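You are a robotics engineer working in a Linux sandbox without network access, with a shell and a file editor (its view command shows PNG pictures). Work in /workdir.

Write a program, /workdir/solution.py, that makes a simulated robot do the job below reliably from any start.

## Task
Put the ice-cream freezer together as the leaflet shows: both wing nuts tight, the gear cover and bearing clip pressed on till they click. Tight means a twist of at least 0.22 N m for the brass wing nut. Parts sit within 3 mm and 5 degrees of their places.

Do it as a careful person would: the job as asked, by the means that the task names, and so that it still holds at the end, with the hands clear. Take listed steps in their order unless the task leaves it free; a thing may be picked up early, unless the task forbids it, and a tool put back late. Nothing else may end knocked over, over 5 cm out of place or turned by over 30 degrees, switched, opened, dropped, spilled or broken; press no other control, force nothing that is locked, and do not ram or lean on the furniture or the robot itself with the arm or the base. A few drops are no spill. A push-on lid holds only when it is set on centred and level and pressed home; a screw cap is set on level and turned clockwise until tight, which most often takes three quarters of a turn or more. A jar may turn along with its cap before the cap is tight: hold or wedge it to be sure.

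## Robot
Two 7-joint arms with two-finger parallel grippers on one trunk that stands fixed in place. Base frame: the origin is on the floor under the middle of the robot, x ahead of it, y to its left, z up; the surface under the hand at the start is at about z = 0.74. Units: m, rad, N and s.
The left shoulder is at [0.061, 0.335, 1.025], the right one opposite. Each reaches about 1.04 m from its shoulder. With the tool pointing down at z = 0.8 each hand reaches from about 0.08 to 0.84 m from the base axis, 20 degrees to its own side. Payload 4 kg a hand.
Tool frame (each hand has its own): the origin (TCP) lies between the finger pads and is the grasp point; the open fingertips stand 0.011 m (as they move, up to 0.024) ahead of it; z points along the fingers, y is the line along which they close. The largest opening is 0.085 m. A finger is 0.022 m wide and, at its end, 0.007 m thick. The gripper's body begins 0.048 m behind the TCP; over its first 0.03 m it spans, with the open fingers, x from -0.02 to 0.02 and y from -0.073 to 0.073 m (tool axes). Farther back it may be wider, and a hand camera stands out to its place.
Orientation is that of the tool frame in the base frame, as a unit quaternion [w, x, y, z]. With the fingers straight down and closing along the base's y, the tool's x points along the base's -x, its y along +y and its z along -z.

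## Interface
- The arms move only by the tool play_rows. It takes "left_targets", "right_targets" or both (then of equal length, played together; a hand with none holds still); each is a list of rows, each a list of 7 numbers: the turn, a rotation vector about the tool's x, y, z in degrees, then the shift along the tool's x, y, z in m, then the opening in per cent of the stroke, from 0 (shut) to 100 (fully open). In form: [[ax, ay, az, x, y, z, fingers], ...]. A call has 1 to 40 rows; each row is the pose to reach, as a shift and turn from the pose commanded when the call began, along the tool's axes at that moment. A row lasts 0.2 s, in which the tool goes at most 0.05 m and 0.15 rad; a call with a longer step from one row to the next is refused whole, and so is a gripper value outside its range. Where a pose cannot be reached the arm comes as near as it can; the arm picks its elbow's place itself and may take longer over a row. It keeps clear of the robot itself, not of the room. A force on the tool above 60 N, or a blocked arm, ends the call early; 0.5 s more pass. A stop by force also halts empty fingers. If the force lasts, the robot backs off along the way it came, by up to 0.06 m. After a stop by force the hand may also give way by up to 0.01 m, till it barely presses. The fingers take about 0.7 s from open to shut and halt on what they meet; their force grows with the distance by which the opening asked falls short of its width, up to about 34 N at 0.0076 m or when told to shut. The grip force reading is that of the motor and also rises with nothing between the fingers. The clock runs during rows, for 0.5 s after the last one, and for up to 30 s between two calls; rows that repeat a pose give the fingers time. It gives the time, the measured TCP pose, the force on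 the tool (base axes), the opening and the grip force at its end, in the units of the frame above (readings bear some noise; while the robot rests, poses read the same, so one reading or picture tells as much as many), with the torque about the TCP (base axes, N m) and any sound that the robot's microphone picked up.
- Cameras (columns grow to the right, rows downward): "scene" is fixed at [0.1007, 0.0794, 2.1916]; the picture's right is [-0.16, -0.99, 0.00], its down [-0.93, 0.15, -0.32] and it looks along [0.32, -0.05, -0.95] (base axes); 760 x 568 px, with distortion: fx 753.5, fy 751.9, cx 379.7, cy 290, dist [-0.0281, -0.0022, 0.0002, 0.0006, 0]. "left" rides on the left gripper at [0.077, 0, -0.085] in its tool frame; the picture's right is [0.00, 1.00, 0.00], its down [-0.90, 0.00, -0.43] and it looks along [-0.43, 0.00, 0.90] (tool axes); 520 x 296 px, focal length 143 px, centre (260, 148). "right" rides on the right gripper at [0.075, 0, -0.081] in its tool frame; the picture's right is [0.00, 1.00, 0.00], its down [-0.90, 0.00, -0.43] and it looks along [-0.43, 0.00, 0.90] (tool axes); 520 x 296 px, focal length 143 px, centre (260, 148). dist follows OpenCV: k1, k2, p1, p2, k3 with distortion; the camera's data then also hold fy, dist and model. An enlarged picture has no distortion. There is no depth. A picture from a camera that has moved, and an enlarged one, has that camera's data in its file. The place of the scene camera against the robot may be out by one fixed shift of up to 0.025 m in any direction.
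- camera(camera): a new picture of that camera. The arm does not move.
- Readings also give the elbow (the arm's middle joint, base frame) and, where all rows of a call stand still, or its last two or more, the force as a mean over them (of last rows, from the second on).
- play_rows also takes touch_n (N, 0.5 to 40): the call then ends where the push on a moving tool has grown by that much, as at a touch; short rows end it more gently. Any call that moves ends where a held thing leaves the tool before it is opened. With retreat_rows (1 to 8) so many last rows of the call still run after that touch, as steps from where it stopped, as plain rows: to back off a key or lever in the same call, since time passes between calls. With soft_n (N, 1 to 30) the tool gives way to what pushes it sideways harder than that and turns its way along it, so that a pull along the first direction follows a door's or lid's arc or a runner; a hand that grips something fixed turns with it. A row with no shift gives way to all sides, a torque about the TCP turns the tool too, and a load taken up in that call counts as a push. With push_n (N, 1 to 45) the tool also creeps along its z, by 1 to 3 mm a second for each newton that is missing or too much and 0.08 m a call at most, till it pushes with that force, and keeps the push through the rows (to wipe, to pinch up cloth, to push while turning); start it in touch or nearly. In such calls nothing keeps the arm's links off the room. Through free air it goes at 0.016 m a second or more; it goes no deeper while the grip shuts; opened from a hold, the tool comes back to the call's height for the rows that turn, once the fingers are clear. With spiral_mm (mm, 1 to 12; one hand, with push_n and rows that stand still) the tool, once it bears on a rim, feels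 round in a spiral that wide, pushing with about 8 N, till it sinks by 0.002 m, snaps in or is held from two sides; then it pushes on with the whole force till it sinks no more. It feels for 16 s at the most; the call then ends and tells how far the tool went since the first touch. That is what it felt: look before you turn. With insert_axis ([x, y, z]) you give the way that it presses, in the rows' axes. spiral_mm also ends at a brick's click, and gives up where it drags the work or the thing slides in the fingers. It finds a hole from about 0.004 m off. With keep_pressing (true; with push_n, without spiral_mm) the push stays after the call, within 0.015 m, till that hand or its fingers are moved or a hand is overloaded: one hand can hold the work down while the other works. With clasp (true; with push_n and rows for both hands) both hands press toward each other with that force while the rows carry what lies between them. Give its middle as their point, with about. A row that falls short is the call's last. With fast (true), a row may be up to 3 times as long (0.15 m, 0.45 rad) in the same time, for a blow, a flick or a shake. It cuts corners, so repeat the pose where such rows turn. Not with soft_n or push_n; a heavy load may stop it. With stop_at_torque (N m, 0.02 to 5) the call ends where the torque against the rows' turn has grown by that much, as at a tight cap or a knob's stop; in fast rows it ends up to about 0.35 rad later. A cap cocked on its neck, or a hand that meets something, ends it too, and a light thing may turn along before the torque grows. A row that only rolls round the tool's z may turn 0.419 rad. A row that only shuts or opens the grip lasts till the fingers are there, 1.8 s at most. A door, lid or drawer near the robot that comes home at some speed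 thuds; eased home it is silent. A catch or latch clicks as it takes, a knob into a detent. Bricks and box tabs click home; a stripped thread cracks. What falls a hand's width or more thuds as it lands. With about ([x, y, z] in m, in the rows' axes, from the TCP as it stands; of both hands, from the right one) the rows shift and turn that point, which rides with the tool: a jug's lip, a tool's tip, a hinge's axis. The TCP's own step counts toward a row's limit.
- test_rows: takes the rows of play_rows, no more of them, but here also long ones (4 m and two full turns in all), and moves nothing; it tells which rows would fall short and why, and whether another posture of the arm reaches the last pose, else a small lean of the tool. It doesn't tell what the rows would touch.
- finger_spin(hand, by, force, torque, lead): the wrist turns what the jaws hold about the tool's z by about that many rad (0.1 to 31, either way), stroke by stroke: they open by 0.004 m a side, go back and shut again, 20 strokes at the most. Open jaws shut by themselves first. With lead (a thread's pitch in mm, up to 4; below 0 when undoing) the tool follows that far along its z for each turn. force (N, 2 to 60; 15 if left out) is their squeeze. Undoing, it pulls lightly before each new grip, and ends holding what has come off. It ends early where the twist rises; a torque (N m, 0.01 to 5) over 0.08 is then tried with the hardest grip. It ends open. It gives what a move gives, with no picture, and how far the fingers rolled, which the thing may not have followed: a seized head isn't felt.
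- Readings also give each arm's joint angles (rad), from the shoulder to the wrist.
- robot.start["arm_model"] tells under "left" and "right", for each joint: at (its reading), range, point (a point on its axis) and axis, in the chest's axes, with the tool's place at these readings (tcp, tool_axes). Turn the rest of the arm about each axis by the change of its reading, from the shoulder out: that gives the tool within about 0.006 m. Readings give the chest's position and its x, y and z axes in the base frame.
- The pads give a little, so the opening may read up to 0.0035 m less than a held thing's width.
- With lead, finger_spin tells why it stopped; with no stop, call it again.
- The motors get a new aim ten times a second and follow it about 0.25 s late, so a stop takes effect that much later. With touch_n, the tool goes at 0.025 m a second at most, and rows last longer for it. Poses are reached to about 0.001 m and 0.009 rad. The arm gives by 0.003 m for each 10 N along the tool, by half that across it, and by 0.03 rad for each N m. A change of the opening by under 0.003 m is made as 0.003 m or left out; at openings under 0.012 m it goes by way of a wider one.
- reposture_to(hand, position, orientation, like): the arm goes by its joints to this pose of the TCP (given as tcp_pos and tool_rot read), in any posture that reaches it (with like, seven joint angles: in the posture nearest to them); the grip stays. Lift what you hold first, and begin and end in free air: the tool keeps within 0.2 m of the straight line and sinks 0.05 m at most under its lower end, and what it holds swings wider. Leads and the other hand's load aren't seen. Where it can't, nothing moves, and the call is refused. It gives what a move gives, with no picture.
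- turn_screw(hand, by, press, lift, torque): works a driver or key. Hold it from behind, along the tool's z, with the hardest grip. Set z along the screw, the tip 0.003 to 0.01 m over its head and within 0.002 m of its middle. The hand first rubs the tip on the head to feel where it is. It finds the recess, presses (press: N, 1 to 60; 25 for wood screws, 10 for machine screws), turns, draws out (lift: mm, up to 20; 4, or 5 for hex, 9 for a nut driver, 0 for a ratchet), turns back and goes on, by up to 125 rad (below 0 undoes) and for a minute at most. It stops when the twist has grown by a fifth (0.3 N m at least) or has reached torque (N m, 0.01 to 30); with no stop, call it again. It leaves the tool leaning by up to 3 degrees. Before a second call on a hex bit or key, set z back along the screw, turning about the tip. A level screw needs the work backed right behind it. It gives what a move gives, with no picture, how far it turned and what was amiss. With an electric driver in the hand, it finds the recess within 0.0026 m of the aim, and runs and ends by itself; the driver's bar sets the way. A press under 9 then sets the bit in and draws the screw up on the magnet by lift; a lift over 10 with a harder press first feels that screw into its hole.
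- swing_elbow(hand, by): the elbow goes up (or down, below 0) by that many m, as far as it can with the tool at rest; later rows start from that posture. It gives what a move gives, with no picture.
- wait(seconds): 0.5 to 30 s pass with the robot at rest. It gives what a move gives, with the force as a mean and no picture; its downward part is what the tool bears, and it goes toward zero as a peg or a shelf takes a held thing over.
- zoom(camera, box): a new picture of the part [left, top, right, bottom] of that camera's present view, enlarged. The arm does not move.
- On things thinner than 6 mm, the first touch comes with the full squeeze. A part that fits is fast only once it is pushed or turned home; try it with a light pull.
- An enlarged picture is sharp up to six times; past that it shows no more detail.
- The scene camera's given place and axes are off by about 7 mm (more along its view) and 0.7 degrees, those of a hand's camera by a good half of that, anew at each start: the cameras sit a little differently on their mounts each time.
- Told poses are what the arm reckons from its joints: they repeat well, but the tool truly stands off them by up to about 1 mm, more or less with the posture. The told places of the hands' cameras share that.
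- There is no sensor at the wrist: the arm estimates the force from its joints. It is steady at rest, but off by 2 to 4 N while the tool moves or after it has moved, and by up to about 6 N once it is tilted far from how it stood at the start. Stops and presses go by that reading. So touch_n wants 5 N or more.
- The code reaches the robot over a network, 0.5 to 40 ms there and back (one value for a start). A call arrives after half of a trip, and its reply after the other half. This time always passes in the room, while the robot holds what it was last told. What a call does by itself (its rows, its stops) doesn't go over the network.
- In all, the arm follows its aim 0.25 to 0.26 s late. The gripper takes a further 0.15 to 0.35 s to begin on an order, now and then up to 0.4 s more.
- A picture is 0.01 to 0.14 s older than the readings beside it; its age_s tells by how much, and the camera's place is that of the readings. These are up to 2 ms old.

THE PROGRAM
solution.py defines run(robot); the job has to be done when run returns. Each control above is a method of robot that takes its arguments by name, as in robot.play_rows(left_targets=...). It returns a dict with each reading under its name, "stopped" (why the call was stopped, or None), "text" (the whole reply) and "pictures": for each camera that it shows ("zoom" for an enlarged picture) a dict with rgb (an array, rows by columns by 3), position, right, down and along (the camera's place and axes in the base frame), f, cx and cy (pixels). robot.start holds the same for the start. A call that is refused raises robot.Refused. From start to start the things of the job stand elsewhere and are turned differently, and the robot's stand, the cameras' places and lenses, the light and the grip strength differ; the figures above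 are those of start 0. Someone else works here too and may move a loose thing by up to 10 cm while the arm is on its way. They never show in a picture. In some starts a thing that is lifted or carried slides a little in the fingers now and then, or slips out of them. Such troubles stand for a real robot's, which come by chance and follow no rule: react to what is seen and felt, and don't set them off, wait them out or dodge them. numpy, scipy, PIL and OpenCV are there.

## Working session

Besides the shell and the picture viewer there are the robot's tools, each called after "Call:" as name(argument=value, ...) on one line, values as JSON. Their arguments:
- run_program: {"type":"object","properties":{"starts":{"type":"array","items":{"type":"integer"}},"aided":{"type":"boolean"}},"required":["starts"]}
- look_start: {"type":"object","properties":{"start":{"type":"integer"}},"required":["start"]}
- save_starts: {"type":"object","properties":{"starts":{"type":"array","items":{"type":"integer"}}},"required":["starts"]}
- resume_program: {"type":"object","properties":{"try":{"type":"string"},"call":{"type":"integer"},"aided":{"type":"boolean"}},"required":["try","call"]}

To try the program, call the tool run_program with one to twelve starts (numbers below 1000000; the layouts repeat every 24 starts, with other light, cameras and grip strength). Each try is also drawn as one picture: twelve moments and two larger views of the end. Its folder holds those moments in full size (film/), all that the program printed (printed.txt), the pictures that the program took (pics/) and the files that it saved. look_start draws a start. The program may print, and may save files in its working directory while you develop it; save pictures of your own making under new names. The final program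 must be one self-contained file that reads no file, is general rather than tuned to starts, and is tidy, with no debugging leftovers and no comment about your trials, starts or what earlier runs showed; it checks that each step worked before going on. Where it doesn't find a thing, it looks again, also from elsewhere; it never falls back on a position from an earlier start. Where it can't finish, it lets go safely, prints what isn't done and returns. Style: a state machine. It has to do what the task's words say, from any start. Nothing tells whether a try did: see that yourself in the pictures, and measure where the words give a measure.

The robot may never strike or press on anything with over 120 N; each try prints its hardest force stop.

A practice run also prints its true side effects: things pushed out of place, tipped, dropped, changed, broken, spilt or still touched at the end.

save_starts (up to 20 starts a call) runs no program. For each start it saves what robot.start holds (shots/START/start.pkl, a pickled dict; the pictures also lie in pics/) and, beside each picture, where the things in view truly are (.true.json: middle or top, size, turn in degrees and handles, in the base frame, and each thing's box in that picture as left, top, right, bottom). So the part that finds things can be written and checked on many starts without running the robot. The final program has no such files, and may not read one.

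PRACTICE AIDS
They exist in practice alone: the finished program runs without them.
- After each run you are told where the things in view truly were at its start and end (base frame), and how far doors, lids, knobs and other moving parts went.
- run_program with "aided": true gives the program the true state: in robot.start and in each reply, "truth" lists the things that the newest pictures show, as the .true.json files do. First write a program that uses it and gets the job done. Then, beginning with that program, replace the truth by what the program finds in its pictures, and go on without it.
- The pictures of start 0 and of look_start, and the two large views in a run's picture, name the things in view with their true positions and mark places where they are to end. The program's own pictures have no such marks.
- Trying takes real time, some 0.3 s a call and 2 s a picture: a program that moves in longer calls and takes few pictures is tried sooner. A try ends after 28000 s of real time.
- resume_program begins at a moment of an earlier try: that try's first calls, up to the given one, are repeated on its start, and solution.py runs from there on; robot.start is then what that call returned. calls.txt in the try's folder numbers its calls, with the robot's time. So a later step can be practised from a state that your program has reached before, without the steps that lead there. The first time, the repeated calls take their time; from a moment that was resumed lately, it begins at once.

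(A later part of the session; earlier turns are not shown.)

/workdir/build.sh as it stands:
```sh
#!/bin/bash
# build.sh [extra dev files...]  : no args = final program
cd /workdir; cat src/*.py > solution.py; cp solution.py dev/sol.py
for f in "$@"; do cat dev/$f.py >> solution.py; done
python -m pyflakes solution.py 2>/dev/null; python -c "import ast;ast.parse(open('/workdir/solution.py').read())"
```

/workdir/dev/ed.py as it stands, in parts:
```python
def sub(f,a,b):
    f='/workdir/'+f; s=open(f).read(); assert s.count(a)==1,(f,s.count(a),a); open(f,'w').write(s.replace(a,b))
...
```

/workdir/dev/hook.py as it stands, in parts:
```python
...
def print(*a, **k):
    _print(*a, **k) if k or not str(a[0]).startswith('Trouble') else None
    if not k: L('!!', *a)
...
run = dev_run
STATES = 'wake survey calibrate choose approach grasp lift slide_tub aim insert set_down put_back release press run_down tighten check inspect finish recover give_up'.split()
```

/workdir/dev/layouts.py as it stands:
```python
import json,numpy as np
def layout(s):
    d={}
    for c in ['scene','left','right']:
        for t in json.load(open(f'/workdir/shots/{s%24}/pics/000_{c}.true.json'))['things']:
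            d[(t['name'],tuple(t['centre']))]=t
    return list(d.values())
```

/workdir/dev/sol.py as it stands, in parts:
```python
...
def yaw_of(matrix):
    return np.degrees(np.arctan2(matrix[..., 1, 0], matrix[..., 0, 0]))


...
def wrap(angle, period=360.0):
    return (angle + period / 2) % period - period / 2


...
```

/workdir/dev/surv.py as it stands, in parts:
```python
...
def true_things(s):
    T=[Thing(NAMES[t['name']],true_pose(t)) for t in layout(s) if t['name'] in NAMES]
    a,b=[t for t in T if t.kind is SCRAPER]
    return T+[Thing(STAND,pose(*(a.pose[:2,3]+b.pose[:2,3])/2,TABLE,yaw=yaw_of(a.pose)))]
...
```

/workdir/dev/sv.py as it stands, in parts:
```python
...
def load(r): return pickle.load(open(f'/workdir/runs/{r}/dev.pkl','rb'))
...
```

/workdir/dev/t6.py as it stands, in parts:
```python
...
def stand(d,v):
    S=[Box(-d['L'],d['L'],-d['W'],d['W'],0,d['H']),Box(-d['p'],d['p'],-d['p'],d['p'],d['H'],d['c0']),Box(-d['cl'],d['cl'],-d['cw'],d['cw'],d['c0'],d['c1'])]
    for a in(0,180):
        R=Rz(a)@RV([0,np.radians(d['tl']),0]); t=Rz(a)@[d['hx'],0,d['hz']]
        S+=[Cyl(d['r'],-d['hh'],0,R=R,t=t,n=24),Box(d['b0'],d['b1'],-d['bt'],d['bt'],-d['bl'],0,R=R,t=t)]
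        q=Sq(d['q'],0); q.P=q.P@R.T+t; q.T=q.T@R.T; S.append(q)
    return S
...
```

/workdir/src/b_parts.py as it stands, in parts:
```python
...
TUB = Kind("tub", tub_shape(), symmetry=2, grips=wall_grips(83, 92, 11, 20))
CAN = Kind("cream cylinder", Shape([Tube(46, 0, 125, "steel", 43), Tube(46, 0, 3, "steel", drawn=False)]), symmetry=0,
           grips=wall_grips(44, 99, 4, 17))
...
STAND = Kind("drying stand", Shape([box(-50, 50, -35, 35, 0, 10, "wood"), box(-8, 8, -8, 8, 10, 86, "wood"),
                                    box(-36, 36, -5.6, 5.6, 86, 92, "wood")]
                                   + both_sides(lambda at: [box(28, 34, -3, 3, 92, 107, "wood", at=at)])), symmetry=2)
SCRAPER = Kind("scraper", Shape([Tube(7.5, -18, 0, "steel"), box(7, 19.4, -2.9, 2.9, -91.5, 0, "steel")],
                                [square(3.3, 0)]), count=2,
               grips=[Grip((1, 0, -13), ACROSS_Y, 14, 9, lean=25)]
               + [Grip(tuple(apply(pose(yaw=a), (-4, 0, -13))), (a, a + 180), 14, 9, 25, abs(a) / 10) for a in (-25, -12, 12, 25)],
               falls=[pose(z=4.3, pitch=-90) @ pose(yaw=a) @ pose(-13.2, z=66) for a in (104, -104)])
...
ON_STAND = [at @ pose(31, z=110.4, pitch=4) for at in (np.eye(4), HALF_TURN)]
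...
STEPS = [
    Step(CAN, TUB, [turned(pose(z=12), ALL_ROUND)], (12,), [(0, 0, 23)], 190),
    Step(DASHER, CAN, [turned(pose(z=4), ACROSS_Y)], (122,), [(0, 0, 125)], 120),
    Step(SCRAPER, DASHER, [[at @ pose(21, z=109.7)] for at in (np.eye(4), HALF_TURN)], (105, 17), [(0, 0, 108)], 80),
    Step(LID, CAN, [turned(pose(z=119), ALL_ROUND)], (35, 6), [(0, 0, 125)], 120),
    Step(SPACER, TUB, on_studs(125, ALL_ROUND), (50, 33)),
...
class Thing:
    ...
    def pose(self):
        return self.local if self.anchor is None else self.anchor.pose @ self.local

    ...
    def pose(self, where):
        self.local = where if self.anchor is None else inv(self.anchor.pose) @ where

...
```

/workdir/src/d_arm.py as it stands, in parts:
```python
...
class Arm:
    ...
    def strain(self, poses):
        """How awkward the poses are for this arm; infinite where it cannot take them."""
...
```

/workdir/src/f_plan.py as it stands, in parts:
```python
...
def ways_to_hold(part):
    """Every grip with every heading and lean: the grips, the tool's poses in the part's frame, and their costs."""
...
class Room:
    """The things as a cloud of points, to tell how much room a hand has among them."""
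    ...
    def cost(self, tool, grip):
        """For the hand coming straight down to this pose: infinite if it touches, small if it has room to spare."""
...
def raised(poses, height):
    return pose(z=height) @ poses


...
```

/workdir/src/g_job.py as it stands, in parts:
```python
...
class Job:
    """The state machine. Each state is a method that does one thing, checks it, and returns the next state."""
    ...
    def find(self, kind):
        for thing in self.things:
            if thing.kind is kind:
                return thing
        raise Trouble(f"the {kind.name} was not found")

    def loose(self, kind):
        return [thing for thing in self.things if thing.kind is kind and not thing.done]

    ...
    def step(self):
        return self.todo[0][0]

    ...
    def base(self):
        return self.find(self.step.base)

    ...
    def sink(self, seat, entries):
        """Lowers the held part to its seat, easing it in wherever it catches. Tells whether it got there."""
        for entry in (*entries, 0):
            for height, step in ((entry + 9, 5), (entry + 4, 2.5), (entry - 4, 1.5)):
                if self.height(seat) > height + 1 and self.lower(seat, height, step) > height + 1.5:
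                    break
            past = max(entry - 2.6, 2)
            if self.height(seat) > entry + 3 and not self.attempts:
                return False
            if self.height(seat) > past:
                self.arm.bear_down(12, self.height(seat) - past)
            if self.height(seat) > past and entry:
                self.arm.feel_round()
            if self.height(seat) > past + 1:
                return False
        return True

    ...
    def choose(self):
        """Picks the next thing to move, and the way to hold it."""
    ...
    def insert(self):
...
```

```bash
cd /workdir && sed -n 300,600p src/g_job.py
```

```text
    def approach(self):
        """Brings the hand over the part, and looks until two pictures agree on where it lies."""
        arm, part, grip = self.plan.arm, self.part, self.plan.grip
        rise = max(30.0, part.points[:, 2].max() + 40 - (part.pose @ self.plan.hold)[2, 3])
        self.travel(arm, shifted(part.pose @ self.plan.hold, z=rise), grip.width + grip.play)
        arm.grip = grip
        for look in range(4):
            before = part.pose
            turns = (0, -15, 15, -30, 30) if look == 0 and part.kind in (SCRAPER, GEAR, NUT, CLIP) else (0,)
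            guesses = [before @ inv(part.rest) @ pose(yaw=a) @ part.rest for a in turns]
            if best_fit(part, guesses, [arm.look(part.middle, 2.4 * part.shape.size)], self.things,
                        FLAT if part.kind.symmetry else ROUND) < SEEN:
                break
            if look and norm((part.pose - before)[:3, 3]) < 1:
                return self.grasp
            arm.move(shifted(part.pose @ self.plan.hold, z=rise - 6))
        raise Trouble(f"the {part.kind.name} is not where it was")

    def grasp(self):
        arm, part, giver = self.arm, self.part, self.other(self.arm)
        pick = part.pose @ self.plan.hold
        if self.lower(pick, 8, 5) > 10 or self.lower(pick, 0, 3) > 2.5:
            raise Trouble(f"the fingers met something on their way down to the {part.kind.name}")
        arm.set_fingers(0)
        if abs(arm.width - arm.grip.width) > 3.2:
            raise Trouble(f"the fingers did not close on the {part.kind.name}")
        if part.kind is TUB:
            return self.slide_tub
        self.origin = part.pose, part.anchor
        part.ride_on(arm)
        arm.load = part
        if giver.load is part:
            giver.release()
            giver.play([giver.pose @ pose(z=-170)] * 2)
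            giver.unwind(giver.parking)
            stand = self.find(STAND)
            self.origin = min((stand.pose @ at for at in ON_STAND), key=lambda peg: arm.strain(peg @ self.plan.hold)), stand
        fit(part, [arm.look(part.middle, 2.2 * part.shape.size)], self.things, FLAT if part.kind.symmetry else ROUND)
        return self.lift

    def lift(self):
        arm, part = self.arm, self.part
        upright = arm.pose
        if part.kind is SCRAPER and not part.fallen:
            upright = pose(*part.pose[:3, 3], yaw=yaw_of(part.pose)) @ inv(part.local)
        arm.move(shifted(upright, z=2), shifted(upright, z=25), step=10)
        if part.fallen:
            return self.hand_over
        return self.set_down if self.place is None else self.aim

    def hand_over(self):
        """Turns a fallen part upright in the air, and offers it to the other hand."""
        arm, part = self.arm, self.part
        self.park(arm)
        self.follow_slide()
        hold = inv(part.local)
        turn = -90 * arm.sign - np.degrees(np.arctan2(hold[1, 2], hold[0, 2]))
        arm.unwind(pose(470, -60 * arm.sign, 1080, yaw=turn) @ rigid(hold[:3, :3], 0))
        arm.cramped, part.fallen, part.rest = True, False, part.kind.rest
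        return self.choose

    def slide_tub(self):
        """Eases the tub off the table by its wall, and slides it to where both studs are within reach."""
        arm, tub = self.arm, self.part
        hold = inv(tub.pose) @ arm.pose
        change = (*(self.plan.place - tub.pose)[:2, 3], wrap(yaw_of(self.plan.place) - yaw_of(tub.pose)))
        path = [slid(tub.pose, np.multiply(change, share)) @ hold for share in np.linspace(0, 1, 30)]
        arm.play([shifted(tool, z=5) for tool in path] + path[-1:] * 2)
        tub.pose = arm.pose @ inv(hold)
        tub.pose = pose(*tub.pose[:2, 3], TABLE, yaw=yaw_of(tub.pose))
        arm.release()
        self.travel(arm, arm.over(tub.pose[:3, 3], arm.pose, self.safe_height(arm, arm.pose) + 40))
        self.see_tub()
        return self.choose

    # putting it down

    def aim(self):
        """Looks at the tub, and from straight above at what takes the part."""
        arm, step, base = self.arm, self.step, self.base
        seat, views = base.pose @ self.place @ inv(self.part.local), []
        for spot in step.spots or [(*self.place[:2, 3], 175)]:
            if not views:
                self.travel(arm, arm.over(apply(base.pose, spot), seat, self.safe_height(arm, seat)))
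                self.see_tub()
            views.append(self.look_down_on(arm, apply(base.pose, spot), step.window, seat))
        guesses = [base.pose @ pose(yaw=a) for a in ((0, -18, 18, -36, 36) if base.kind is DASHER else (0,))]
        freedom = (3, 3, 0, 0, 0, 4 if step.spots and base.kind is not CAN else 0)
        if best_fit(base, guesses, views, self.things, freedom, COARSE[2:]) < 0.3:
            raise Trouble(f"the {base.kind.name} is not where it was")
        return self.insert

    def insert(self):
        arm, step, part = self.arm, self.step, self.part
        place = self.base.pose @ self.place
        self.travel(arm, shifted(place @ inv(part.local), z=step.entries[0] + 18))
        self.follow_slide()
        seat = place @ inv(part.local)
        arm.move(shifted(seat, z=step.entries[0] + 12))
        arm.heard = ""
        if self.sink(seat, step.entries):
            return self.release
        self.attempts += 1
        if self.attempts == 3:
            raise Trouble(f"the {part.kind.name} does not go in")
        arm.move(shifted(arm.pose, z=step.entries[0] + 12 - self.height(seat)), step=10)
        return self.aim

    def set_down(self):
        """Puts the part down on the table, at the planned spot."""
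        self.lay(self.plan.place, None)
        return self.choose

    def put_back(self):
        self.lay(*self.origin)
        return self.survey

    def lay(self, where, anchor):
        arm, part = self.arm, self.part
        self.travel(arm, shifted(where @ inv(part.local), z=35))
        self.attempts += 1
        self.follow_slide()
        seat = where @ inv(part.local)
        arm.move(shifted(seat, z=28))
        self.sink(seat, (17,) if anchor else ())
        part.pose = where
        self.let_go(anchor)

    def release(self):
        self.let_go(self.base)
        self.part.rest = np.eye(4)
        if self.step.click:
            return self.press
        return self.run_down if self.step.kind is NUT else self.check

    def press(self):
        """Presses the part home with the fingertips, until it clicks."""
        arm, part = self.arm, self.part
        top = apply(self.base.pose @ self.place, (0, 0, part.shape.points[:, 2].max()))
        tool = arm.within_reach(pose(*top, yaw=yaw_of(arm.pose)) @ DOWN @ pose(z=-11 - advance(0)))
        if "snap" not in arm.heard:
            arm.move(shifted(tool, z=20), opening=0)
            self.lower(tool, 9, 5)
            self.lower(tool, -10, 1.5)
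            arm.bear_down(42, 10)
            arm.play([shifted(arm.pose, z=rise) for rise in (0, 5, 15, 25, 25)])
        if "snap" not in arm.heard:
            raise Trouble(f"the {part.kind.name} does not click home")
        self.place = self.place @ pose(z=-self.step.click)
        return self.check

    # the wing nuts

    def see_nut(self):
        """Fits the nut on its stud. Gives its height in the tub's frame."""
        nut = self.part
        guesses = [pose(*nut.pose[:3, 3], yaw=yaw_of(nut.pose) + a) for a in range(0, 180, 20)]
        if best_fit(nut, guesses, [self.arm.look(nut.middle, 60)], self.things, (1.5, 1.5, 1.5, 0, 0, 15), COARSE[3:]) < 0.55:
            nut.pose = guesses[0]
            raise Trouble("the wing nut is not on its stud")
        return nut.pose[2, 3] - TABLE

    def behind_wings(self, angle, opening):
        """Sets the fingers round the nut, that far behind its wings. Gives how far the wrist can turn from there."""
        arm, nut = self.arm, self.part
        bearing = arm.bearing(nut.pose @ DOWN)
        turn = wrap(yaw_of(nut.pose) + 90 + angle - bearing - 40, 180) + 40
        tool = pose(*nut.pose[:3, 3], yaw=bearing + turn) @ pose(z=12.5) @ DOWN @ pose(z=-11 - advance(opening))
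        arm.roll(arm.coordinates(arm.pose)[3] - bearing - turn, 23)
        if self.lower(tool, 0, 3) > 2.5:
            raise Trouble("the fingers met something on their way down to the wing nut")
        arm.set_fingers(opening)
        return turn + 110

    def run_down(self):
        """Sweeps the wings round with half-closed fingers, which ride over them once the nut bears."""
        nut = self.part
        above = pose(*nut.pose[:3, 3]) @ pose(z=58) @ DOWN
        arm = min(self.arms, key=lambda arm: max(arm.stretch(above), REACH if arm is self.arm else REACH + 1))
        self.travel(arm, above, 56)
        arm.grip, arm.cramped = NUT.grips[0], True
        height = self.see_nut()
        for _ in range(24):
            near = height < NUT_HOME + 1.8
            sweep = min(self.behind_wings(50, 38), 145 if near else 205)
            arm.roll(sweep, 8 if near else 23, PITCH * sweep / 360, **({"stop_at_torque": 0.45} if near else {}))
            expected = yaw_of(arm.pose) + 90 - 25
            arm.set_fingers(56)
            nut.pose = pose(*nut.pose[:2, 3], nut.pose[2, 3] - PITCH * sweep / 400, yaw=expected)
            height = self.see_nut()
            if near and 8 < (yaw_of(nut.pose) - expected) % 180 < 135:
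                return self.tighten
        raise Trouble("the wing nut does not run down its thread")

    def tighten(self):
        """Turns the nut on in small steps, and measures the twist by how it falls when the fingers let go."""
        arm = self.arm
        for attempt in range(4):
            self.behind_wings(75, 28)
            arm.roll(20, 10)
            free = arm.torque
            for _ in range(18):
                arm.roll(2, 2)
                if arm.torque - free > TIGHT + 0.08 + 0.05 * attempt:
                    break
            loaded = arm.torque
            arm.set_fingers(56)
            twist_borne = loaded - arm.torque
            if self.see_nut() < NUT_HOME + 2 and twist_borne > TIGHT:
                self.place = pose(*self.place[:2, 3], NUT_HOME, yaw=yaw_of(self.part.pose) - yaw_of(self.base.pose))
                return self.check
        self.attempts += 1
        if self.attempts > 3:
            raise Trouble("the wing nut does not get tight")
        return self.run_down

    # checking

    def check(self):
        """Looks whether the part sits in its place, and not higher or aside. One that does not is taken up again."""
        arm, part, step = self.arm, self.part, self.step
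        part.pose = self.base.pose @ self.place @ step.rests[0]
        size = 2.4 * part.shape.size
        self.travel(arm, shifted(arm.pose, z=max(0, self.safe_height(arm, arm.pose) - arm.pose[2, 3])), 60)
        views = [arm.look(part.middle, size), self.look_down_on(arm, part.middle, size, arm.pose, 10)]
        self.see_tub()
        place, freedom = self.base.pose @ self.place, (2, 2, 0, 25 * (step.kind is CRANK), 0, 4 * bool(step.kind.symmetry))
        *too_high, share = [best_fit(part, [shifted(place @ rest, z=z) for rest in step.rests], views, self.things,
                                     freedom, COARSE[2:], place) for z in (10, 4.5, 0)]
        if share < max(SEEN, max(too_high) - 0.05) or norm((place - part.pose)[:2, 3]) > 4.5:
            raise Trouble(f"the {part.kind.name} is not in its place")
        if step.kind is FRAME:
            part.pose = place
        if step.kind is CAN:
            part.pose = pose(*part.pose[:3, 3], yaw=yaw_of(self.base.pose))
        part.done = True
        self.todo.pop(0)
        self.troubles, self.tried = 0, []
        return self.choose

    def finish(self):
        for arm in self.arms:
            self.park(arm)
        print("The freezer is put together.")

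    # when something has gone wrong

    def recover(self):
        """Gets the hands clear, puts back what they still hold, and starts again from a fresh look."""
        for arm in (self.arm, self.other(self.arm)):
            if arm.load is not None and not arm.holds:
                self.part.ride_on(None)
                if self.place is not None:      # it may have dropped into its place, so that is looked at too
                    self.part.anchor, self.part.local = self.base, self.place
            if arm.grip and not arm.holds:
                arm.release()
            if arm.cramped or arm is self.arm and not arm.holds:
                self.ease(arm)
        for self.arm in self.arms:
            if self.arm.holds:
                return self.put_back
        return self.survey if len(self.finger_views) == len(self.arms) else self.wake

    def give_up(self):
        """Lets go safely and says what is left undone."""
        with suppress(Trouble, ValueError, self.robot.Refused):
            if self.recover() == self.put_back:
                self.put_back()
                self.park(self.arm)
        print("Not done: " + ", ".join(step.kind.name for step, _ in self.todo))


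def run(robot):
    Job(robot).run()
```

```bash
cd /workdir/dev && cat ed.py plantest.py mkresume.py lg.py sv.py && cat surv.py | head -60 && ls
```

```text
def sub(f,a,b):
    f='/workdir/'+f; s=open(f).read(); assert s.count(a)==1,(f,s.count(a),a); open(f,'w').write(s.replace(a,b))
def between(f,a,b,new):
    f='/workdir/'+f; s=open(f).read(); i=s.index(a); j=s.index(b,i+1) if b else len(s); open(f,'w').write(s[:i]+new+s[j:])
J='src/g_job.py'; P='src/b_parts.py'; V='src/c_vision.py'; A='src/d_arm.py'; S='src/e_search.py'; L='src/f_plan.py'; G='src/a_geometry.py'
import sys,os,pickle,time; os.chdir('/tmp'); sys.path.insert(0,'/workdir/dev')
from surv import *
class R: Refused=Exception
for s in eval(sys.argv[1]):
    R.start=pickle.load(open(f'/workdir/shots/{s}/start.pkl','rb')); job=Job(R); job.things=true_things(s); stand=job.find(STAND)
    for t,at in zip(job.loose(SCRAPER),ON_STAND): t.anchor=stand; t.local=at
    tub=job.find(TUB); tub.done=True; tub.pose=pose(*tub.pose[:3,3],yaw=wrap(yaw_of(tub.pose)+45,180)-45)
    o=f'{s}:'; t0=time.time()
    while job.todo:
        try: job.choose()
        except Trouble as e:
            o+=f' **{job.part.kind.name}**'
            if job.part.kind is TUB: break
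            p=job.loose(job.step.kind)[0]; p.pose=job.base.pose@job.todo[0][1][0]; p.done=True; job.todo.pop(0); continue
        p=job.part; lean=Rotation.from_matrix((job.plan.hold@DOWN)[:3,:3]).as_euler('ZYX',degrees=True)[1]
        o+=f" {'>'*(job.place is None)}{p.kind.name.split()[-1][:3]}{job.plan.arm.side[0].upper()}{lean:.0f}"
        if p.kind is TUB: o+=str(np.round([*(job.plan.place-p.pose)[:2,3],wrap(yaw_of(job.plan.place)-yaw_of(p.pose))]))
        p.anchor=None; p.pose=job.plan.place
        if p.kind is CAN and job.place is not None: p.pose=pose(*p.pose[:3,3],yaw=yaw_of(tub.pose))
        if job.place is not None:
            if p.kind is NUT: p.pose=p.pose@pose(z=-7.7)
            p.pose=p.pose@job.step.rests[0]; p.done=True; job.todo.pop(0)
    print(o.replace('-0','0'),f'{time.time()-t0:.0f}s',flush=True)
"""mkresume.py RUN CALL -> dev/resume.py : restores the job's state as it was at that call (must be at a `choose`)"""
import sys,pickle,numpy as np
r,c=sys.argv[1],int(sys.argv[2]); D=pickle.load(open(f'/workdir/runs/{r}/dev.pkl','rb'))
told={v['side']:v['told_mount'].tolist() for v in D['views']}; told={**{k:v['told_mount'].tolist() for v in pickle.load(open(f'/workdir/runs/{sys.argv[3]}/dev.pkl','rb'))['views'] for k in [v['side']]},**told} if len(sys.argv)>3 else told
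if 'snaps' in D:
    S=[s for s in D['snaps'] if s['call']<=c][-1]; things=S['things']; mounts=S['mounts']; assert S['call']==c,[s['call'] for s in D['snaps']]
    told=D['told']; print('todo',len(S['todo']))
else:
    F=[f for f in D['fits'] if D['views'][f['views'][-1]]['call']<=c][-1]; mounts=F['mounts']
    things=[(*t,None) for t in F['others']+[(F['kind'],F['after'],F['rest'],True)]]
open('/workdir/dev/resume.py','w').write(f'''
R_TOLD={told}; R_MOUNTS={ {k:v.tolist() for k,v in mounts.items()} }
R_THINGS={[(t[0],t[1].tolist(),t[2].tolist(),bool(t[3]),t[4]) for t in things]}
KINDS={{k.name:k for k in list(globals().values()) if isinstance(k,Kind)}}
_init=Arm.__init__
def init(s,robot,side):
    robot.start.setdefault('pictures',{{}})[side]=dict(right=(1,0,0),down=(0,1,0),along=(0,0,1))
    if side+'_tool_rot' not in robot.start: robot.start.update({{k:v for k,v in robot.wait(seconds=0.5).items() if k!='pictures'}})
    _init(s,robot,side); s.told_mount=np.array(R_TOLD[side]); s.mount=np.array(R_MOUNTS[side]); s.opening=min(s.width,85)
Arm.__init__=init
def wake(s):
    for n,T,rest,done,a in R_THINGS:
        t=Thing(KINDS[n],np.array(T)); t.rest=np.array(rest); t.done=done; s.things.append(t)
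    for t,(n,T,rest,done,a) in zip(s.things,R_THINGS):
        if a is not None: t.ride_on(s.things[a])
        elif done and t.kind is not TUB: t.ride_on(s.find(next(x.base for x in STEPS if x.kind is t.kind)))
    s.todo=[(STEPS[a],STEPS[a].places[b]) for a,b in {S['todo']}]; s.calibrated=True; s.finger_views=dict.fromkeys(s.arms)
    return s.choose
Job.wake=wake
''')
"""lg.py RUN first_call last_call [filter regex] [width] : compact log; repeated touches are left out"""
import sys,re,glob
r,a,b=sys.argv[1],int(sys.argv[2]),int(sys.argv[3]); pat=sys.argv[4] if len(sys.argv)>4 else '.'
last=None
for l in open(glob.glob(f'/workdir/runs/{r}/log.txt')[0]):
    m=re.match(r'\[\s*(\d+)\s+([\d.]+)\]\s*(.*)',l)
    if not m: continue
    if not a<=int(m[1])<=b or not re.search(pat,m[3]): continue
    t=m[3]
    t=re.sub(r''',? ?\{?['"]stopped in row.*''','',t)
    t=re.sub(r'stopped in row (\d+) \(\w+ hand\): ','',t).replace('the force on the tool changed by as much as was asked','TOUCH')
    t=re.sub(r'; the commanded pose[^{]*','',t); t=re.sub(r"\{'touch_n': [\d.]+\} ",'t ',t); t=re.sub(r",? ?'insert_axis': \[.*?\]",'',t)
    t=re.sub(r'(?<![\d.])-?0\.0(?!\d)','0',t).replace("'",'').replace(' 0 0)',')').replace('the left tool went since the first touch','went').replace('the right tool went since the first touch','went')
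    t=re.sub(r' e\((\S+ \S+ [^ )]+)[^)]*\)',r' e(\1)',t)
    z=re.search(r't \(\S+ \S+ (\S+)',t); z=float(z[1].rstrip(')')) if z and 'TOUCH' in t else None
    if z is not None and last is not None and abs(z-last)<0.5: continue
    last=z
    print(m[1],t[:int(sys.argv[5]) if len(sys.argv)>5 else 220])
"""sv.py RUN [view ids] cols scale | RUN f[fit ids] : show views, or fits with model overlay"""
import sys,pickle,numpy as np,cv2
sys.path.insert(0,'/workdir/dev')
from sol import *
from mont import mont
KINDS={k.name:k for k in globals().values() if isinstance(k,Kind)}
def load(r): return pickle.load(open(f'/workdir/runs/{r}/dev.pkl','rb'))
class A:
    def __init__(s,m,w): s.mount=m; s.width=w
def mkview(d,mounts=None):
    return View(d,A((mounts or {}).get(d['side'],d['mount']),d['width']),d['tool'])
def mkthing(name,T,rest=None,done=False):
    t=Thing(KINDS[name],T); t.rest=t.rest if rest is None else rest; t.done=done; return t
def bright(im): return (255*(im/255.)**0.7).astype(np.uint8)
def overlay(v,things,others=(),im=None,col=(255,0,255)):
    im=bright(v.rgb) if im is None else im
    for t in things:
        P,T=t.shape.edges(apply(inv(t.pose),v.camera[:3,3])); W=apply(t.pose,P); ok=v.shows(W,[o for o in others if o is not t])
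        for p in v.project(W[ok]): cv2.circle(im,tuple(np.round(p*16).astype(int)),9,col,-1,cv2.LINE_AA,4)
    return im
if __name__=='__main__':
    ims=[];tags=[];a=sys.argv[1:]; cols=3; sc=1.0
    while a:
        if a[0][0]=='-': cols,sc=int(a[0][1:].split('x')[0]),float(a[0].split('x')[1]); a=a[1:]; continue
        D=load(a[0]); q=a[1]; a=a[2:]
        if q[0]=='f':
            for i in eval(q[1:]):
                F=D['fits'][i]
                for k in F['views']:
                    ims.append(overlay(mkview(D['views'][k],F['mounts']),[mkthing(F['kind'],F['after'],F['rest'])],[mkthing(*o) for o in F['others']])); tags.append(f'f{i} v{k}')
        else:
            for k in eval(q): ims.append(bright(D['views'][k]['rgb'])); tags.append(f"v{k} {D['views'][k]['state']}")
    mont(ims,cols,'/workdir/pics/m.png',sc,tags)
"""survey data with calibrated mounts and true things"""
import sys,pickle,os; sys.path.insert(0,'/workdir/dev')
from sv import *
from layouts import layout
import sol
NAMES = {'wooden freezer tub': TUB, 'cream cylinder': CAN, 'dasher': DASHER, 'white scraper': SCRAPER, 'cylinder lid': LID, 'blue gear frame': FRAME,
         'black spacer': SPACER, 'brass crown gear': GEAR, 'freezer crank': CRANK, 'brass wing nut': NUT, 'blue gear cover': COVER, 'black bearing clip': CLIP}
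def true_pose(t):
    k = NAMES[t['name']]; c = np.array(t['centre']) * 1000; z = t['foot_top_z'][0] * 1000; yaw = t['yaw']
    if k is FRAME: return pose(*c[:2], z, yaw=yaw) @ pose(y=-37)
    if k is SCRAPER: return pose(*c, yaw=yaw, pitch=t['tilt']) @ pose(-6.2, z=46)
    if k is CRANK: return pose(*c[:2], 740, yaw=yaw - 68.6) @ pose(-29.4, 26.7) @ k.rest
    return pose(*c[:2], z, yaw=yaw)
def true_things(s):
    T=[Thing(NAMES[t['name']],true_pose(t)) for t in layout(s) if t['name'] in NAMES]
    a,b=[t for t in T if t.kind is SCRAPER]
    return T+[Thing(STAND,pose(*(a.pose[:2,3]+b.pose[:2,3])/2,TABLE,yaw=yaw_of(a.pose)))]
STARTS=[24,26,31,32,33,38,39,40,41,44,46,47]
def views_of(s):
    D=load(f'009_start{s}'); f=f'/workdir/runs/009_start{s}/mounts.pkl'
    if not os.path.exists(f):
        M={}
        for d in (D['views'][0],D['views'][9]):
            best=None; v=mkview(d)
            for o in product((-6,0,6),repeat=3):
                v.arm.mount=rigid(d['told_mount'],CAMERA+o); sh=fit_mount(v.arm,[v],(2.5,1.5,1,.6,.4,.25))
                if best is None or sh>best[0]: best=(sh,v.arm.mount)
            M[d['side']]=best[1]; print(s,d['side'],round(best[0],2),(best[1][:3,3]-CAMERA).round(1))
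        pickle.dump(M,open(f,'wb'))
    M=pickle.load(open(f,'rb'))
    return [mkview(d,M) for i,d in enumerate(D['views']) if i not in (0,9)]
aided.py
c0.py
cal3.pkl
checktest.py
cls.py
dettest.py
ed.py
g_job_old.txt
handlook.py
handview.py
handview2.py
hook.py
layouts.py
lg.py
meas.py
mk.sh
mkresume.py
mont.py
nut1.py
nut2.py
paramfit.py
plantest.py
plotlay.py
resume.py
slidetest.py
smoke.py
sol.py
surv.py
surveyonly.py
sv.py
t1.py
t2.py
t3.py
t4.py
t5.py
t6.py
t7.py
xlib.py
```

```bash
cd /workdir/dev && python - <<'E'
from ed import *
sub('dev/hook.py',"lift slide_tub aim insert set_down put_back release press run_down tighten check inspect finish","lift hand_over slide_tub aim insert set_down put_back release press run_down tighten check finish")
sub(J,'''        arm.heard = ""
        if self.sink''','''        if self.sink''')
sub(J,'''        for entry in (*entries, 0):
''','''        self.arm.heard = ""
        for entry in (*entries, 0):
''')
sub(J,'''        for self.arm in self.arms:
            if self.arm.holds:
                return self.put_back
''','''        for arm in self.arms:
            if arm.holds:
                self.arm = arm
                return self.put_back
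''')
E
cd /workdir && ./build.sh && (timeout 550 python dev/plantest.py "range(0,12)" > /tmp/p1.txt 2>&1 & timeout 550 python dev/plantest.py "range(12,24)" > /tmp/p2.txt 2>&1; wait; cat /tmp/p1.txt /tmp/p2.txt)
```

```text
0: >tubL0[-15.   0.  75.] cylL0 dasL-10 scrL-5 **scraper** lidL-5 spaL-10 spaL-10 fraR-10 nutR0 nutR-20 geaL-5 craL0 covR-25 cliR0 6s
1: cylL0 dasL0 scrL-5 scrL5 lidL0 spaL0 spaL-5 fraR0 nutL0 nutR-5 geaL0 craR-25 covR-35 cliR-30 6s
2: >tubL0[-60.   0.  60.] cylL0 dasL-5 scrL-5 scrL5 lidL0 spaL-10 spaR-25 fraR20 nutR-15 nutR-30 geaR-15 craL0 covL0 cliR-25 11s
3: cylL0 dasL0 scrL-5 scrL5 lidL0 spaR0 spaL0 fraR-10 nutR0 nutR-35 geaL0 craL-5 covL-15 cliR-30 1s
4: cylL-20 dasL0 scrL-5 scrL5 lidL0 spaL-10 spaL0 >cliR-15 fraR-5 nutR0 nutR-15 geaR-5 craR-15 covR-5 cliL-10 2s
5: cylL0 dasL0 scrL-20 **scraper** lidL0 spaL0 spaL0 fraR-5 nutR0 nutR-15 geaR-5 craL0 covR-20 cliL-10 1s
6: cylL0 dasL0 scrL-5 **scraper** lidL0 spaL0 spaR0 >covL-15 fraR-10 nutL0 nutR-25 geaR-10 craR-20 covL0 cliR-25 4s
7: >tubL0[-15.   0.  75.] cylL0 dasL-5 scrL-5 scrL5 lidL0 spaL0 spaL0 fraR15 nutR0 nutL-10 geaL0 craL0 covR-20 cliL-20 2s
8: cylL0 dasL-25 scrL-5 **scraper** lidL-5 spaR0 spaL-10 >covR-15 fraR0 nutR0 nutR0 geaR0 craR-20 covR0 cliR-10 5s
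9: cylL-20 dasR-10 scrL-15 **scraper** lidL-10 spaL0 spaL-25 fraR0 nutR0 nutR-15 geaR0 craR-5 covL-30 cliR-10 10s
10: cylL-10 dasL0 scrL-5 scrL5 lidL0 spaL0 spaL0 fraR0 nutR0 nutR-15 geaL0 craL0 covR-20 cliL-10 2s
11: cylL0 dasL0 scrL-5 scrL5 lidL0 spaL0 spaL-5 >covL-15 fraR-10 nutR-5 nutL0 geaL-10 craR-25 covL0 cliR-30 7s
12: >tubL0[ 0.  0. 45.] cylL0 dasL-5 scrL-5 scrL-10 lidL0 spaR0 spaL0 fraR15 nutR0 nutR-30 geaR-15 craL-5 covR-15 cliR-25 2s
13: cylL-20 dasL-10 scrL-5 scrL5 lidL0 spaL0 spaL-10 fraR-15 nutR-5 nutR-25 geaL-10 craR-25 covR-35 cliL-30 7s
14: cylL0 dasR-5 scrL-10 **scraper** lidR-5 spaR0 spaL0 >cliR-30 fraR-20 nutR0 nutR-5 geaR0 craR-15 covR0 cliR-30 2s
15: >tubL0[-60.   0.  75.] cylL0 dasL-5 scrL-5 **scraper** lidL0 spaR0 spaL-5 fraR-15 nutR0 nutL-15 geaR-15 craL0 covR-35 cliR0 12s
16: >tubR0[-15. -15.   0.] cylL-10 dasL0 scrL-5 scrL5 lidL0 spaL0 spaR-5 fraR-15 nutL0 nutR0 geaR0 craR-5 covR0 cliR-10 2s
17: cylL-25 dasL-20 scrL-5 **scraper** lidL0 spaL0 spaR0 >cliR-35 fraR-10 nutL0 nutR0 geaL0 craR-20 covR-10 cliL-10 5s
18: cylL-10 dasL0 scrL-5 **scraper** lidL0 spaL0 spaL0 >fraR-25 fraL0 nutR0 nutR-25 geaL-5 craL-5 covR-15 cliR-35 4s
19: cylL0 dasL0 scrL-5 scrL5 lidL0 spaL0 spaR0 fraR0 nutR0 nutR-10 geaL-15 craL0 covR-20 cliL-10 2s
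20: cylL-20 dasL-15 scrL-10 **scraper** lidL-10 spaL0 spaR0 fraR-15 nutR0 nutR-10 geaL-15 craR-15 covR-5 **bearing clip** 27s
21: cylL0 dasL0 scrL-5 scrL5 lidL0 spaL0 spaL-10 fraR-5 nutR0 nutR-15 geaL0 craR-20 covR-25 cliR-25 4s
22: >tubL0[ 0.  0. 60.] cylL0 dasL-5 scrL-5 **scraper** lidL0 spaR0 spaL0 fraR20 nutR0 nutL-25 geaL0 craL0 covR-15 cliR-5 1s
23: cylL-25 dasL-5 scrL-5 **scraper** lidL-20 spaL0 spaL-15 fraR-10 nutR0 nutL0 geaR-10 craR-20 covR-10 cliR25 2s
```

```bash
cd /workdir/dev && cat > scrdbg.py <<'E'
import sys,os,pickle,time; os.chdir('/tmp'); sys.path.insert(0,'/workdir/dev')
from surv import *
class R: Refused=Exception
for s in eval(sys.argv[1]):
    R.start=pickle.load(open(f'/workdir/shots/{s}/start.pkl','rb')); job=Job(R); job.things=true_things(s); stand=job.find(STAND)
    for t,at in zip(job.loose(SCRAPER),ON_STAND): t.anchor=stand; t.local=at
    tub=job.find(TUB); tub.done=True; tub.pose=pose(*tub.pose[:3,3],yaw=wrap(yaw_of(tub.pose)+45,180)-45)
    while job.step.kind is not SCRAPER:
        job.choose(); p=job.part; p.anchor=None; p.pose=job.plan.place
        if p.kind is CAN and job.place is not None: p.pose=pose(*p.pose[:3,3],yaw=yaw_of(tub.pose))
        if job.place is not None: p.done=True; job.todo.pop(0)
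    print(s,'stand',stand.pose[:2,3].round(),round(yaw_of(stand.pose)),'tub',tub.pose[:2,3].round(),round(yaw_of(tub.pose)))
    for part in job.loose(SCRAPER):
      for pl in STEPS[2].places:
        place=job.base.pose@pl[0]
        grips,holds,costs=ways_to_hold(part)
        fixed=[t for t in job.things if t.done or t is part.anchor]
        pr=Room(job.things,fixed+[part]); pu=Room([t for t in job.things if t is not part],fixed)
        for arm in job.arms:
            st=arm.strain(part.pose@holds)+arm.strain(raised(part.pose@holds,25)); sp=arm.strain(place@holds)+arm.strain(raised(place@holds,111))
            ok=np.flatnonzero(np.isfinite(st+sp))
            a=[pr.cost(part.pose@holds[i],grips[i])<np.inf for i in ok]; b=[pu.cost(place@holds[i],grips[i])<np.inf for i in ok]
            print('   ',round(yaw_of(part.pose)),'->',round(yaw_of(place)),arm.side,'reach pick',np.isfinite(st).sum(),'put',np.isfinite(sp).sum(),'both',len(ok),'free pick',sum(a),'put',sum(b),'both',sum(x and y for x,y in zip(a,b)))
E
python scrdbg.py "[0,5,8]"
```

```text
0 stand [664. 379.] -103 tub [655.  30.] 76
    -103 -> -104 left reach pick 110 put 38 both 38 free pick 38 put 0 both 0
    -103 -> -104 right reach pick 0 put 41 both 0 free pick 0 put 0 both 0
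    -103 -> 76 left reach pick 110 put 68 both 68 free pick 68 put 12 both 12
    -103 -> 76 right reach pick 0 put 26 both 0 free pick 0 put 0 both 0
    77 -> -104 left reach pick 106 put 38 both 34 free pick 34 put 0 both 0
    77 -> -104 right reach pick 0 put 41 both 0 free pick 0 put 0 both 0
    77 -> 76 left reach pick 106 put 68 both 68 free pick 68 put 12 both 12
    77 -> 76 right reach pick 0 put 26 both 0 free pick 0 put 0 both 0
5 stand [790. 410.] -69 tub [600.  80.] -90
    -69 -> -90 left reach pick 10 put 98 both 10 free pick 10 put 0 both 0
    -69 -> -90 right reach pick 0 put 51 both 0 free pick 0 put 0 both 0
    -69 -> 90 left reach pick 10 put 104 both 4 free pick 4 put 0 both 0
    -69 -> 90 right reach pick 0 put 35 both 0 free pick 0 put 0 both 0
    111 -> -90 left reach pick 22 put 98 both 10 free pick 10 put 4 both 4
    111 -> -90 right reach pick 0 put 51 both 0 free pick 0 put 0 both 0
    111 -> 90 left reach pick 22 put 104 both 22 free pick 22 put 6 both 6
    111 -> 90 right reach pick 0 put 35 both 0 free pick 0 put 0 both 0
8 stand [758. 300.] -98 tub [600. -70.] -90
    -98 -> 90 left reach pick 66 put 59 both 41 free pick 41 put 10 both 10
    -98 -> 90 right reach pick 0 put 98 both 0 free pick 0 put 0 both 0
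    -98 -> -90 left reach pick 66 put 38 both 20 free pick 20 put 0 both 0
    -98 -> -90 right reach pick 0 put 104 both 0 free pick 0 put 0 both 0
    82 -> 90 left reach pick 38 put 59 both 10 free pick 10 put 0 both 0
    82 -> 90 right reach pick 0 put 98 both 0 free pick 0 put 0 both 0
    82 -> -90 left reach pick 38 put 38 both 20 free pick 20 put 0 both 0
    82 -> -90 right reach pick 0 put 104 both 0 free pick 0 put 0 both 0
```

```bash
cd /workdir && grep -h "PLAN.*scraper\|SUNK scraper" runs/014_start*/log.txt | cut -c1-200; grep -n "def hand_shape" -A14 dev/g_job_old.txt | head -30; python dev/lg.py 014_start57 0 400 "." 170 | awk '/PLAN.*scraper/{c++} c==2' | head -60
```

```text
[149  297.5]   PLAN left  scraper cost 2.6 (656.6 347.8 861.3 77.3 -4.0 -0.1) -> (658.7 45.4 876.6 -109.0 0.0 -0.0) cpu 0.1
[176  340.0]   SUNK scraper True 0.3 off (0.4 -0.1)
[182  344.9]   PLAN left  scraper cost 3.1 (670.3 400.4 863.5 86.7 -6.1 0.7) -> (645.5 12.4 878.2 -97.0 -10.0 0.0) cpu 0.0
[209  408.1]   SUNK scraper True 0.5 off (0.4 -0.1)
[103  196.9]   PLAN left  scraper cost 0.3 (714.1 393.2 861.2 -73.7 -4.0 0.0) -> (600.9 50.6 876.6 -89.3 0.0 -0.0) cpu 0.1
[128  230.1]   SUNK scraper True -0.3 off (0.5 -0.3)
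[134  235.3]   PLAN left  scraper cost 0.4 (732.5 330.6 861.3 -72.4 4.0 0.1) -> (601.6 6.9 876.6 -89.6 0.0 -0.0) cpu 0.0
[160  270.7]   SUNK scraper True 0.7 off (-0.1 -0.2)
[103  193.6]   PLAN left  scraper cost 0.5 (729.9 410.8 861.3 -76.3 4.0 0.0) -> (622.0 79.2 876.6 -95.1 0.0 -0.0) cpu 0.1
[129  228.9]   SUNK scraper True 0.3 off (0.1 -0.3)
[135  234.3]   PLAN left  scraper cost 0.5 (715.1 474.5 861.3 -76.6 -4.0 0.0) -> (625.7 122.9 876.6 -95.2 0.0 -0.0) cpu 0.0
[161  267.5]   SUNK scraper True 0.5 off (0.4 0.2)
[162  295.2]   PLAN left  scraper cost 0.1 (683.8 463.3 861.2 67.3 4.0 -0.1) -> (597.9 41.7 876.6 -86.3 0.0 -0.0) cpu 0.1
[203  347.0]   PLAN left  scraper cost 0.2 (659.9 403.0 861.3 70.4 -4.0 -0.1) -> (595.2 85.3 876.6 -86.1 0.0 -0.0) cpu 0.0
[227  410.6]   SUNK scraper True 0.0 off (1.1 -0.1)
[135  241.6]   PLAN left  scraper cost 2.4 (683.9 343.7 862.9 -61.0 -18.9 -0.8) -> (633.4 -42.3 878.7 -96.8 -15.0 -0.0) cpu 0.1
[162  307.1]   SUNK scraper True 0.3 off (0.1 -0.0)
[168  311.9]   PLAN left  scraper cost 3.0 (704.0 285.8 864.4 -69.5 -21.0 0.2) -> (628.5 -83.1 879.1 -97.4 -25.0 -0.0) cpu 0.0
[193  346.0]   SUNK scraper True 0.5 off (0.2 -0.5)
[151  298.7]   PLAN left  scraper cost 0.1 (643.8 230.8 861.3 -84.5 4.0 0.0) -> (565.0 -15.9 876.6 -2.3 0.0 -0.0) cpu 0.1
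[176  332.6]   SUNK scraper True 0.5 off (0.1 -0.4)
[182  337.4]   PLAN left  scraper cost 0.2 (638.5 295.8 861.3 -84.4 -4.0 -0.0) -> (521.1 -14.3 876.6 -2.4 0.0 -0.0) cpu 0.0
[207  373.0]   SUNK scraper True 0.7 off (0.2 -0.3)
168 PLAN left  scraper cost 3.0 (704.0 285.8 864.4 -69.5 -21.0 0.2) -> (628.5 -83.1 879.1 -97.4 -25.0 0) cpu 0
168 == approach scraper
169 l 15r  (703.5 285.3 894.7 -69.4 -21.0 0.1) e(-0.5 -0.5 0.3) F(1 -1 2) Tz-0.19 w23.2 J64,85,1303  
170 FIT#54 scraper [60] share 0.79 d(-0.5 -0.1 0 0 0 -1.8) (706.6 278.6 850.5 -71.3 4.0 0.1) TRUE (707 279 850) yaw -72 tilt 4
171 l 2r  (704.3 286.8 888.7 -71.2 -20.9 0.2) e(0.3 0.5 0.3) F(-2 -2 3) Tz-0.06 w23.2 J64,86,1298  
172 FIT#55 scraper [61] share 0.78 d(-0.1 -0.2 0 0 0 -0.4) (706.4 278.6 850.5 -71.7 4.0 0.1) TRUE (707 279 850) yaw -72 tilt 4
172 == grasp scraper
173 l 4r t (703.8 285.6 871.8 -72.2 -21.0 0.2) e(0 -0.8 -0.6) F(-2 -1 1) Tz-0.06 w23.2 J63,89,1291  
174 l 3r t (703.5 286.5 864.9 -71.8 -21.0 0.3) e(-0.3 0.1 0.5) F(-2 -1 3) Tz-0.13 w23.2 J62,89,1289  
175 l 2r  (703.5 286.4 864.8 -71.8 -21.0 0.3) e(0 -0.1 -0.1) F(-2 -1 3) Tz-0.13 w14.4 J62,89,1289  
176 FIT#56 scraper [62] share 0.69 d(0.1 -0.5 0 0 0 0.9) (706.0 278.3 850.4 -70.9 4.0 0.1) TRUE (707 280 850) yaw -72 tilt 3
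176 == lift scraper
177 l 6r  (703.4 287.7 889.3 -71.5 -25.2 -0.2) e(0.2 0.4 0.1) F(-2 -2 2) Tz-0.02 w14.4 J64,91,1297  
177 == aim scraper
178 l 19r  (633.9 -35.5 1039.5 -98.4 -25.0 0.4) e(0.1 -0.4 -0.7) F(-1 -0 1) Tz-0.29 w14.4 J88,74,1294  
179 FIT#57 tub [63] share 0.67 d(-0.4 0 0 0 0 0.2) (629.0 -69.6 740.0 -97.2) TRUE (629 -69 740) yaw -97 tilt 0
180 FIT#58 dasher [64] share 0.73 d(-1.5 -0.5 0 0 0 -0.3) (630.4 -72.5 756.0 82.6) TRUE (631 -71 756) yaw 83 tilt 0
180 == insert scraper
181 l 5r  (629.8 -84.1 1002.9 -98.5 -25.0 0.4) e(0.6 -0.1 0.5) F(-1 0 2) Tz-0.06 w14.4 J83,72,1274  
182 FIT#59 scraper [65] share 0.71 d(0 0 0 0 0.1 0) (628.3 -93.4 989.2 -97.5 0.1 0.2) TRUE (629 -95 989) yaw -98 tilt 1
182 FIT#60 scraper [65] share 0.72 d(-0.4 0 -1.3 0.3 -0.5 -0.6) (628.4 -93.0 987.8 -98.1 -0.6 0.5) TRUE (629 -95 989) yaw -98 tilt 1
182 held scraper (0 0 0 0) true (0 -1 -0) tilt 1 cpu 0.4
183 l 2r  (628.3 -83.7 995.6 -98.0 -24.7 -0.1) e(-0.9 0.3 -0.8) F(-2 -3 2) Tz-0.12 w14.4 J82,72,1275  
184 l 1r t (629.4 -84.2 993.5 -98.6 -25.1 0.3) e(0.2 -0.2 0.1) F(-2 -0 3) Tz0.06 w14.4 J81,73,1275  
185 l 3r t (629.5 -84.3 988.7 -98.0 -25.0 0.3) e(0.3 -0.3 0.3) F(-3 -1 4) Tz-0.01 w14.4 J80,72,1276  
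186 l 6r t (629.1 -84.0 980.9 -98.3 -24.5 -0.1) e(-0.1 0 0.5) F(-2 1 2) Tz0.05 w14.4 J81,73,1271  
187 l 16r t (629.5 -84.3 905.6 -98.5 -25.5 0.3) e(0.3 -0.3 0.2) F(-2 2 2) Tz0.15 w14.4 J69,78,1261  
188 l 3r t (630.1 -84.4 900.0 -97.7 -25.1 0) e(0.9 -0.4 -0.4) F(-1 1 1) Tz-0.15 w14.4 J68,78,1259  
189 l 6r t (628.3 -83.8 891.9 -98.5 -24.6 0.3) e(-0.9 0.2 -0.5) F(-0 -1 3) Tz-0.06 w14.4 J67,79,1259  
190 l 1r t (629.2 -83.9 888.5 -98.5 -25.0 0.4) e(0 0.1 0.1) F(-2) Tz0.05 w14.4 J66,79,1257  
191 l 3r t (629.1 -84.0 882.9 -98.5 -25.0 0.4) e(-0.1 0 -0.5) F(-1 0 3) Tz0.01 w14.4 J66,79,1255  
192 l 5r t (629.3 -84.5 879.9 -98.6 -25.2 0.4) e(0.1 -0.5 4.5) F(-2 2 6) Tz-0.17 w14.4 J65,80,1254  
193 l 1r t (629.4 -84.5 879.9 -98.6 -25.2 0.4) e(0.1 0 0) F(-2 2 6) Tz-0.17 w14.4 J65,80,1254  
193 SUNK scraper True 0.5 off (0.2 -0.5)
193 == release scraper
194 l 2r  (629.1 -85.3 880.8 -98.5 -25.1 0.3) e(-0.5 -0.3 -3.6) F(-1 -0 1) Tz-0.08 w23.2 J66,79,1253  
195 l 4r  (629.4 -85.3 910.6 -98.5 -25.1 0.3) e(0.3 0 -0.2) F(-1 -1 2) Tz-0.11 w23.2 J69,78,1262  
195 == check scraper
196 l 4r  (629.0 -84.6 960.0 -98.5 -25.1 0.3) e(-0.4 0.7 0) F(-1 -2 1) Tz-0.24 w60.5 J76,75,1272  
198 l 2r  (630.6 -63.6 970.3 -98.5 -25.0 0.4) e(-0.3 -0.2 0.3) F(-2 -0 2) Tz-0.01 w60.5 J77,76,1282  
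199 FIT#61 scraper [66, 67] share 0.74 d(-0.2 -0.1 0.8 0.7 2.6 -0.6) (627.5 -93.1 866.5 -98.0 2.6 0.7) TRUE (628 -93 866) yaw -98 tilt 1
199 == choose lid
199 PLAN left  lid cost 1.0 (566.3 270.6 776.5 15.0 -10.0 0) -> (627.8 -69.0 907.5 -37.2 -10.0 0) cpu 0
199 == approach lid
200 l 32r  (566.1 270.0 805.0 15.0 -9.8 0) e(-0.2 -0.6 -1.5) F(-1 -2 2) Tz-0.02 w43.2 J33,-1,1343  
201 FIT#62 lid [68] share 0.71 d(-0.7 1.9 0 0) (567.6 273.0 740.0 0) TRUE (567 273 740) yaw 61 tilt 0
202 l 2r  (565.2 272.6 800.5 15.0 -9.8 0) e(-0.4 0.1 0) F(-1 -2 2) Tz-0.21 w43.2 J32,-1,1341  
203 FIT#63 lid [69] share 0.76 d(-0.3 -0.2 0 0) (567.3 272.9 740.0 0) TRUE (567 273 740) yaw 61 tilt 0
203 == grasp lid
204 l 4r t (566.2 272.4 784.5 15.1 -9.8 0) e(0.9 0.1 0) F(-1 -1 0) Tz-0.08 w43.2 J30,0,1333  
205 l 3r t (564.9 272.6 776.0 15.0 -10.2 -0.2) e(-0.4 0.3 -0.5) F(-1 -2 2) Tz-0.22 w43.2 J28,1,1330  
206 l 2r  (565.1 272.2 777.0 15.0 -10.2 -0.2) e(0.2 -0.4 1.0) F(-1 -3 1) Tz-0.19 w25.9 J28,1,1330  
207 FIT#64 lid [70] share 0.71 d(0 -0.1 0 0) (567.3 272.7 740.0 0) TRUE (567 273 740) yaw 61 tilt 0
207 == lift lid
208 l 6r  (564.7 271.8 802.1 15.0 -10.2 -0.2) e(-0.4 -0.4 0.1) F(-2 -2 0) Tz-0.20 w25.9 J32,-1,1343  
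208 == aim lid
209 l 20r  (579.7 -34.8 971.0 -37.3 -10.2 -0.3) e(-0.5 0.4 -1.0) F(-1 -1 1) Tz-0.17 w25.9 J68,11,1341  
210 FIT#65 tub [71] share 0.71 d(0.1 -0.8 0 0 0 0.1) (628.2 -69.7 740.0 -97.1) TRUE (629 -69 740) yaw -97 tilt 0
211 FIT#66 cream cylinder [72] share 0.84 d(0.3 -0.2 0 0) (628.4 -70.6 752.0 -97.1) TRUE (629 -70 752) yaw -119 tilt 0
211 == insert lid
```

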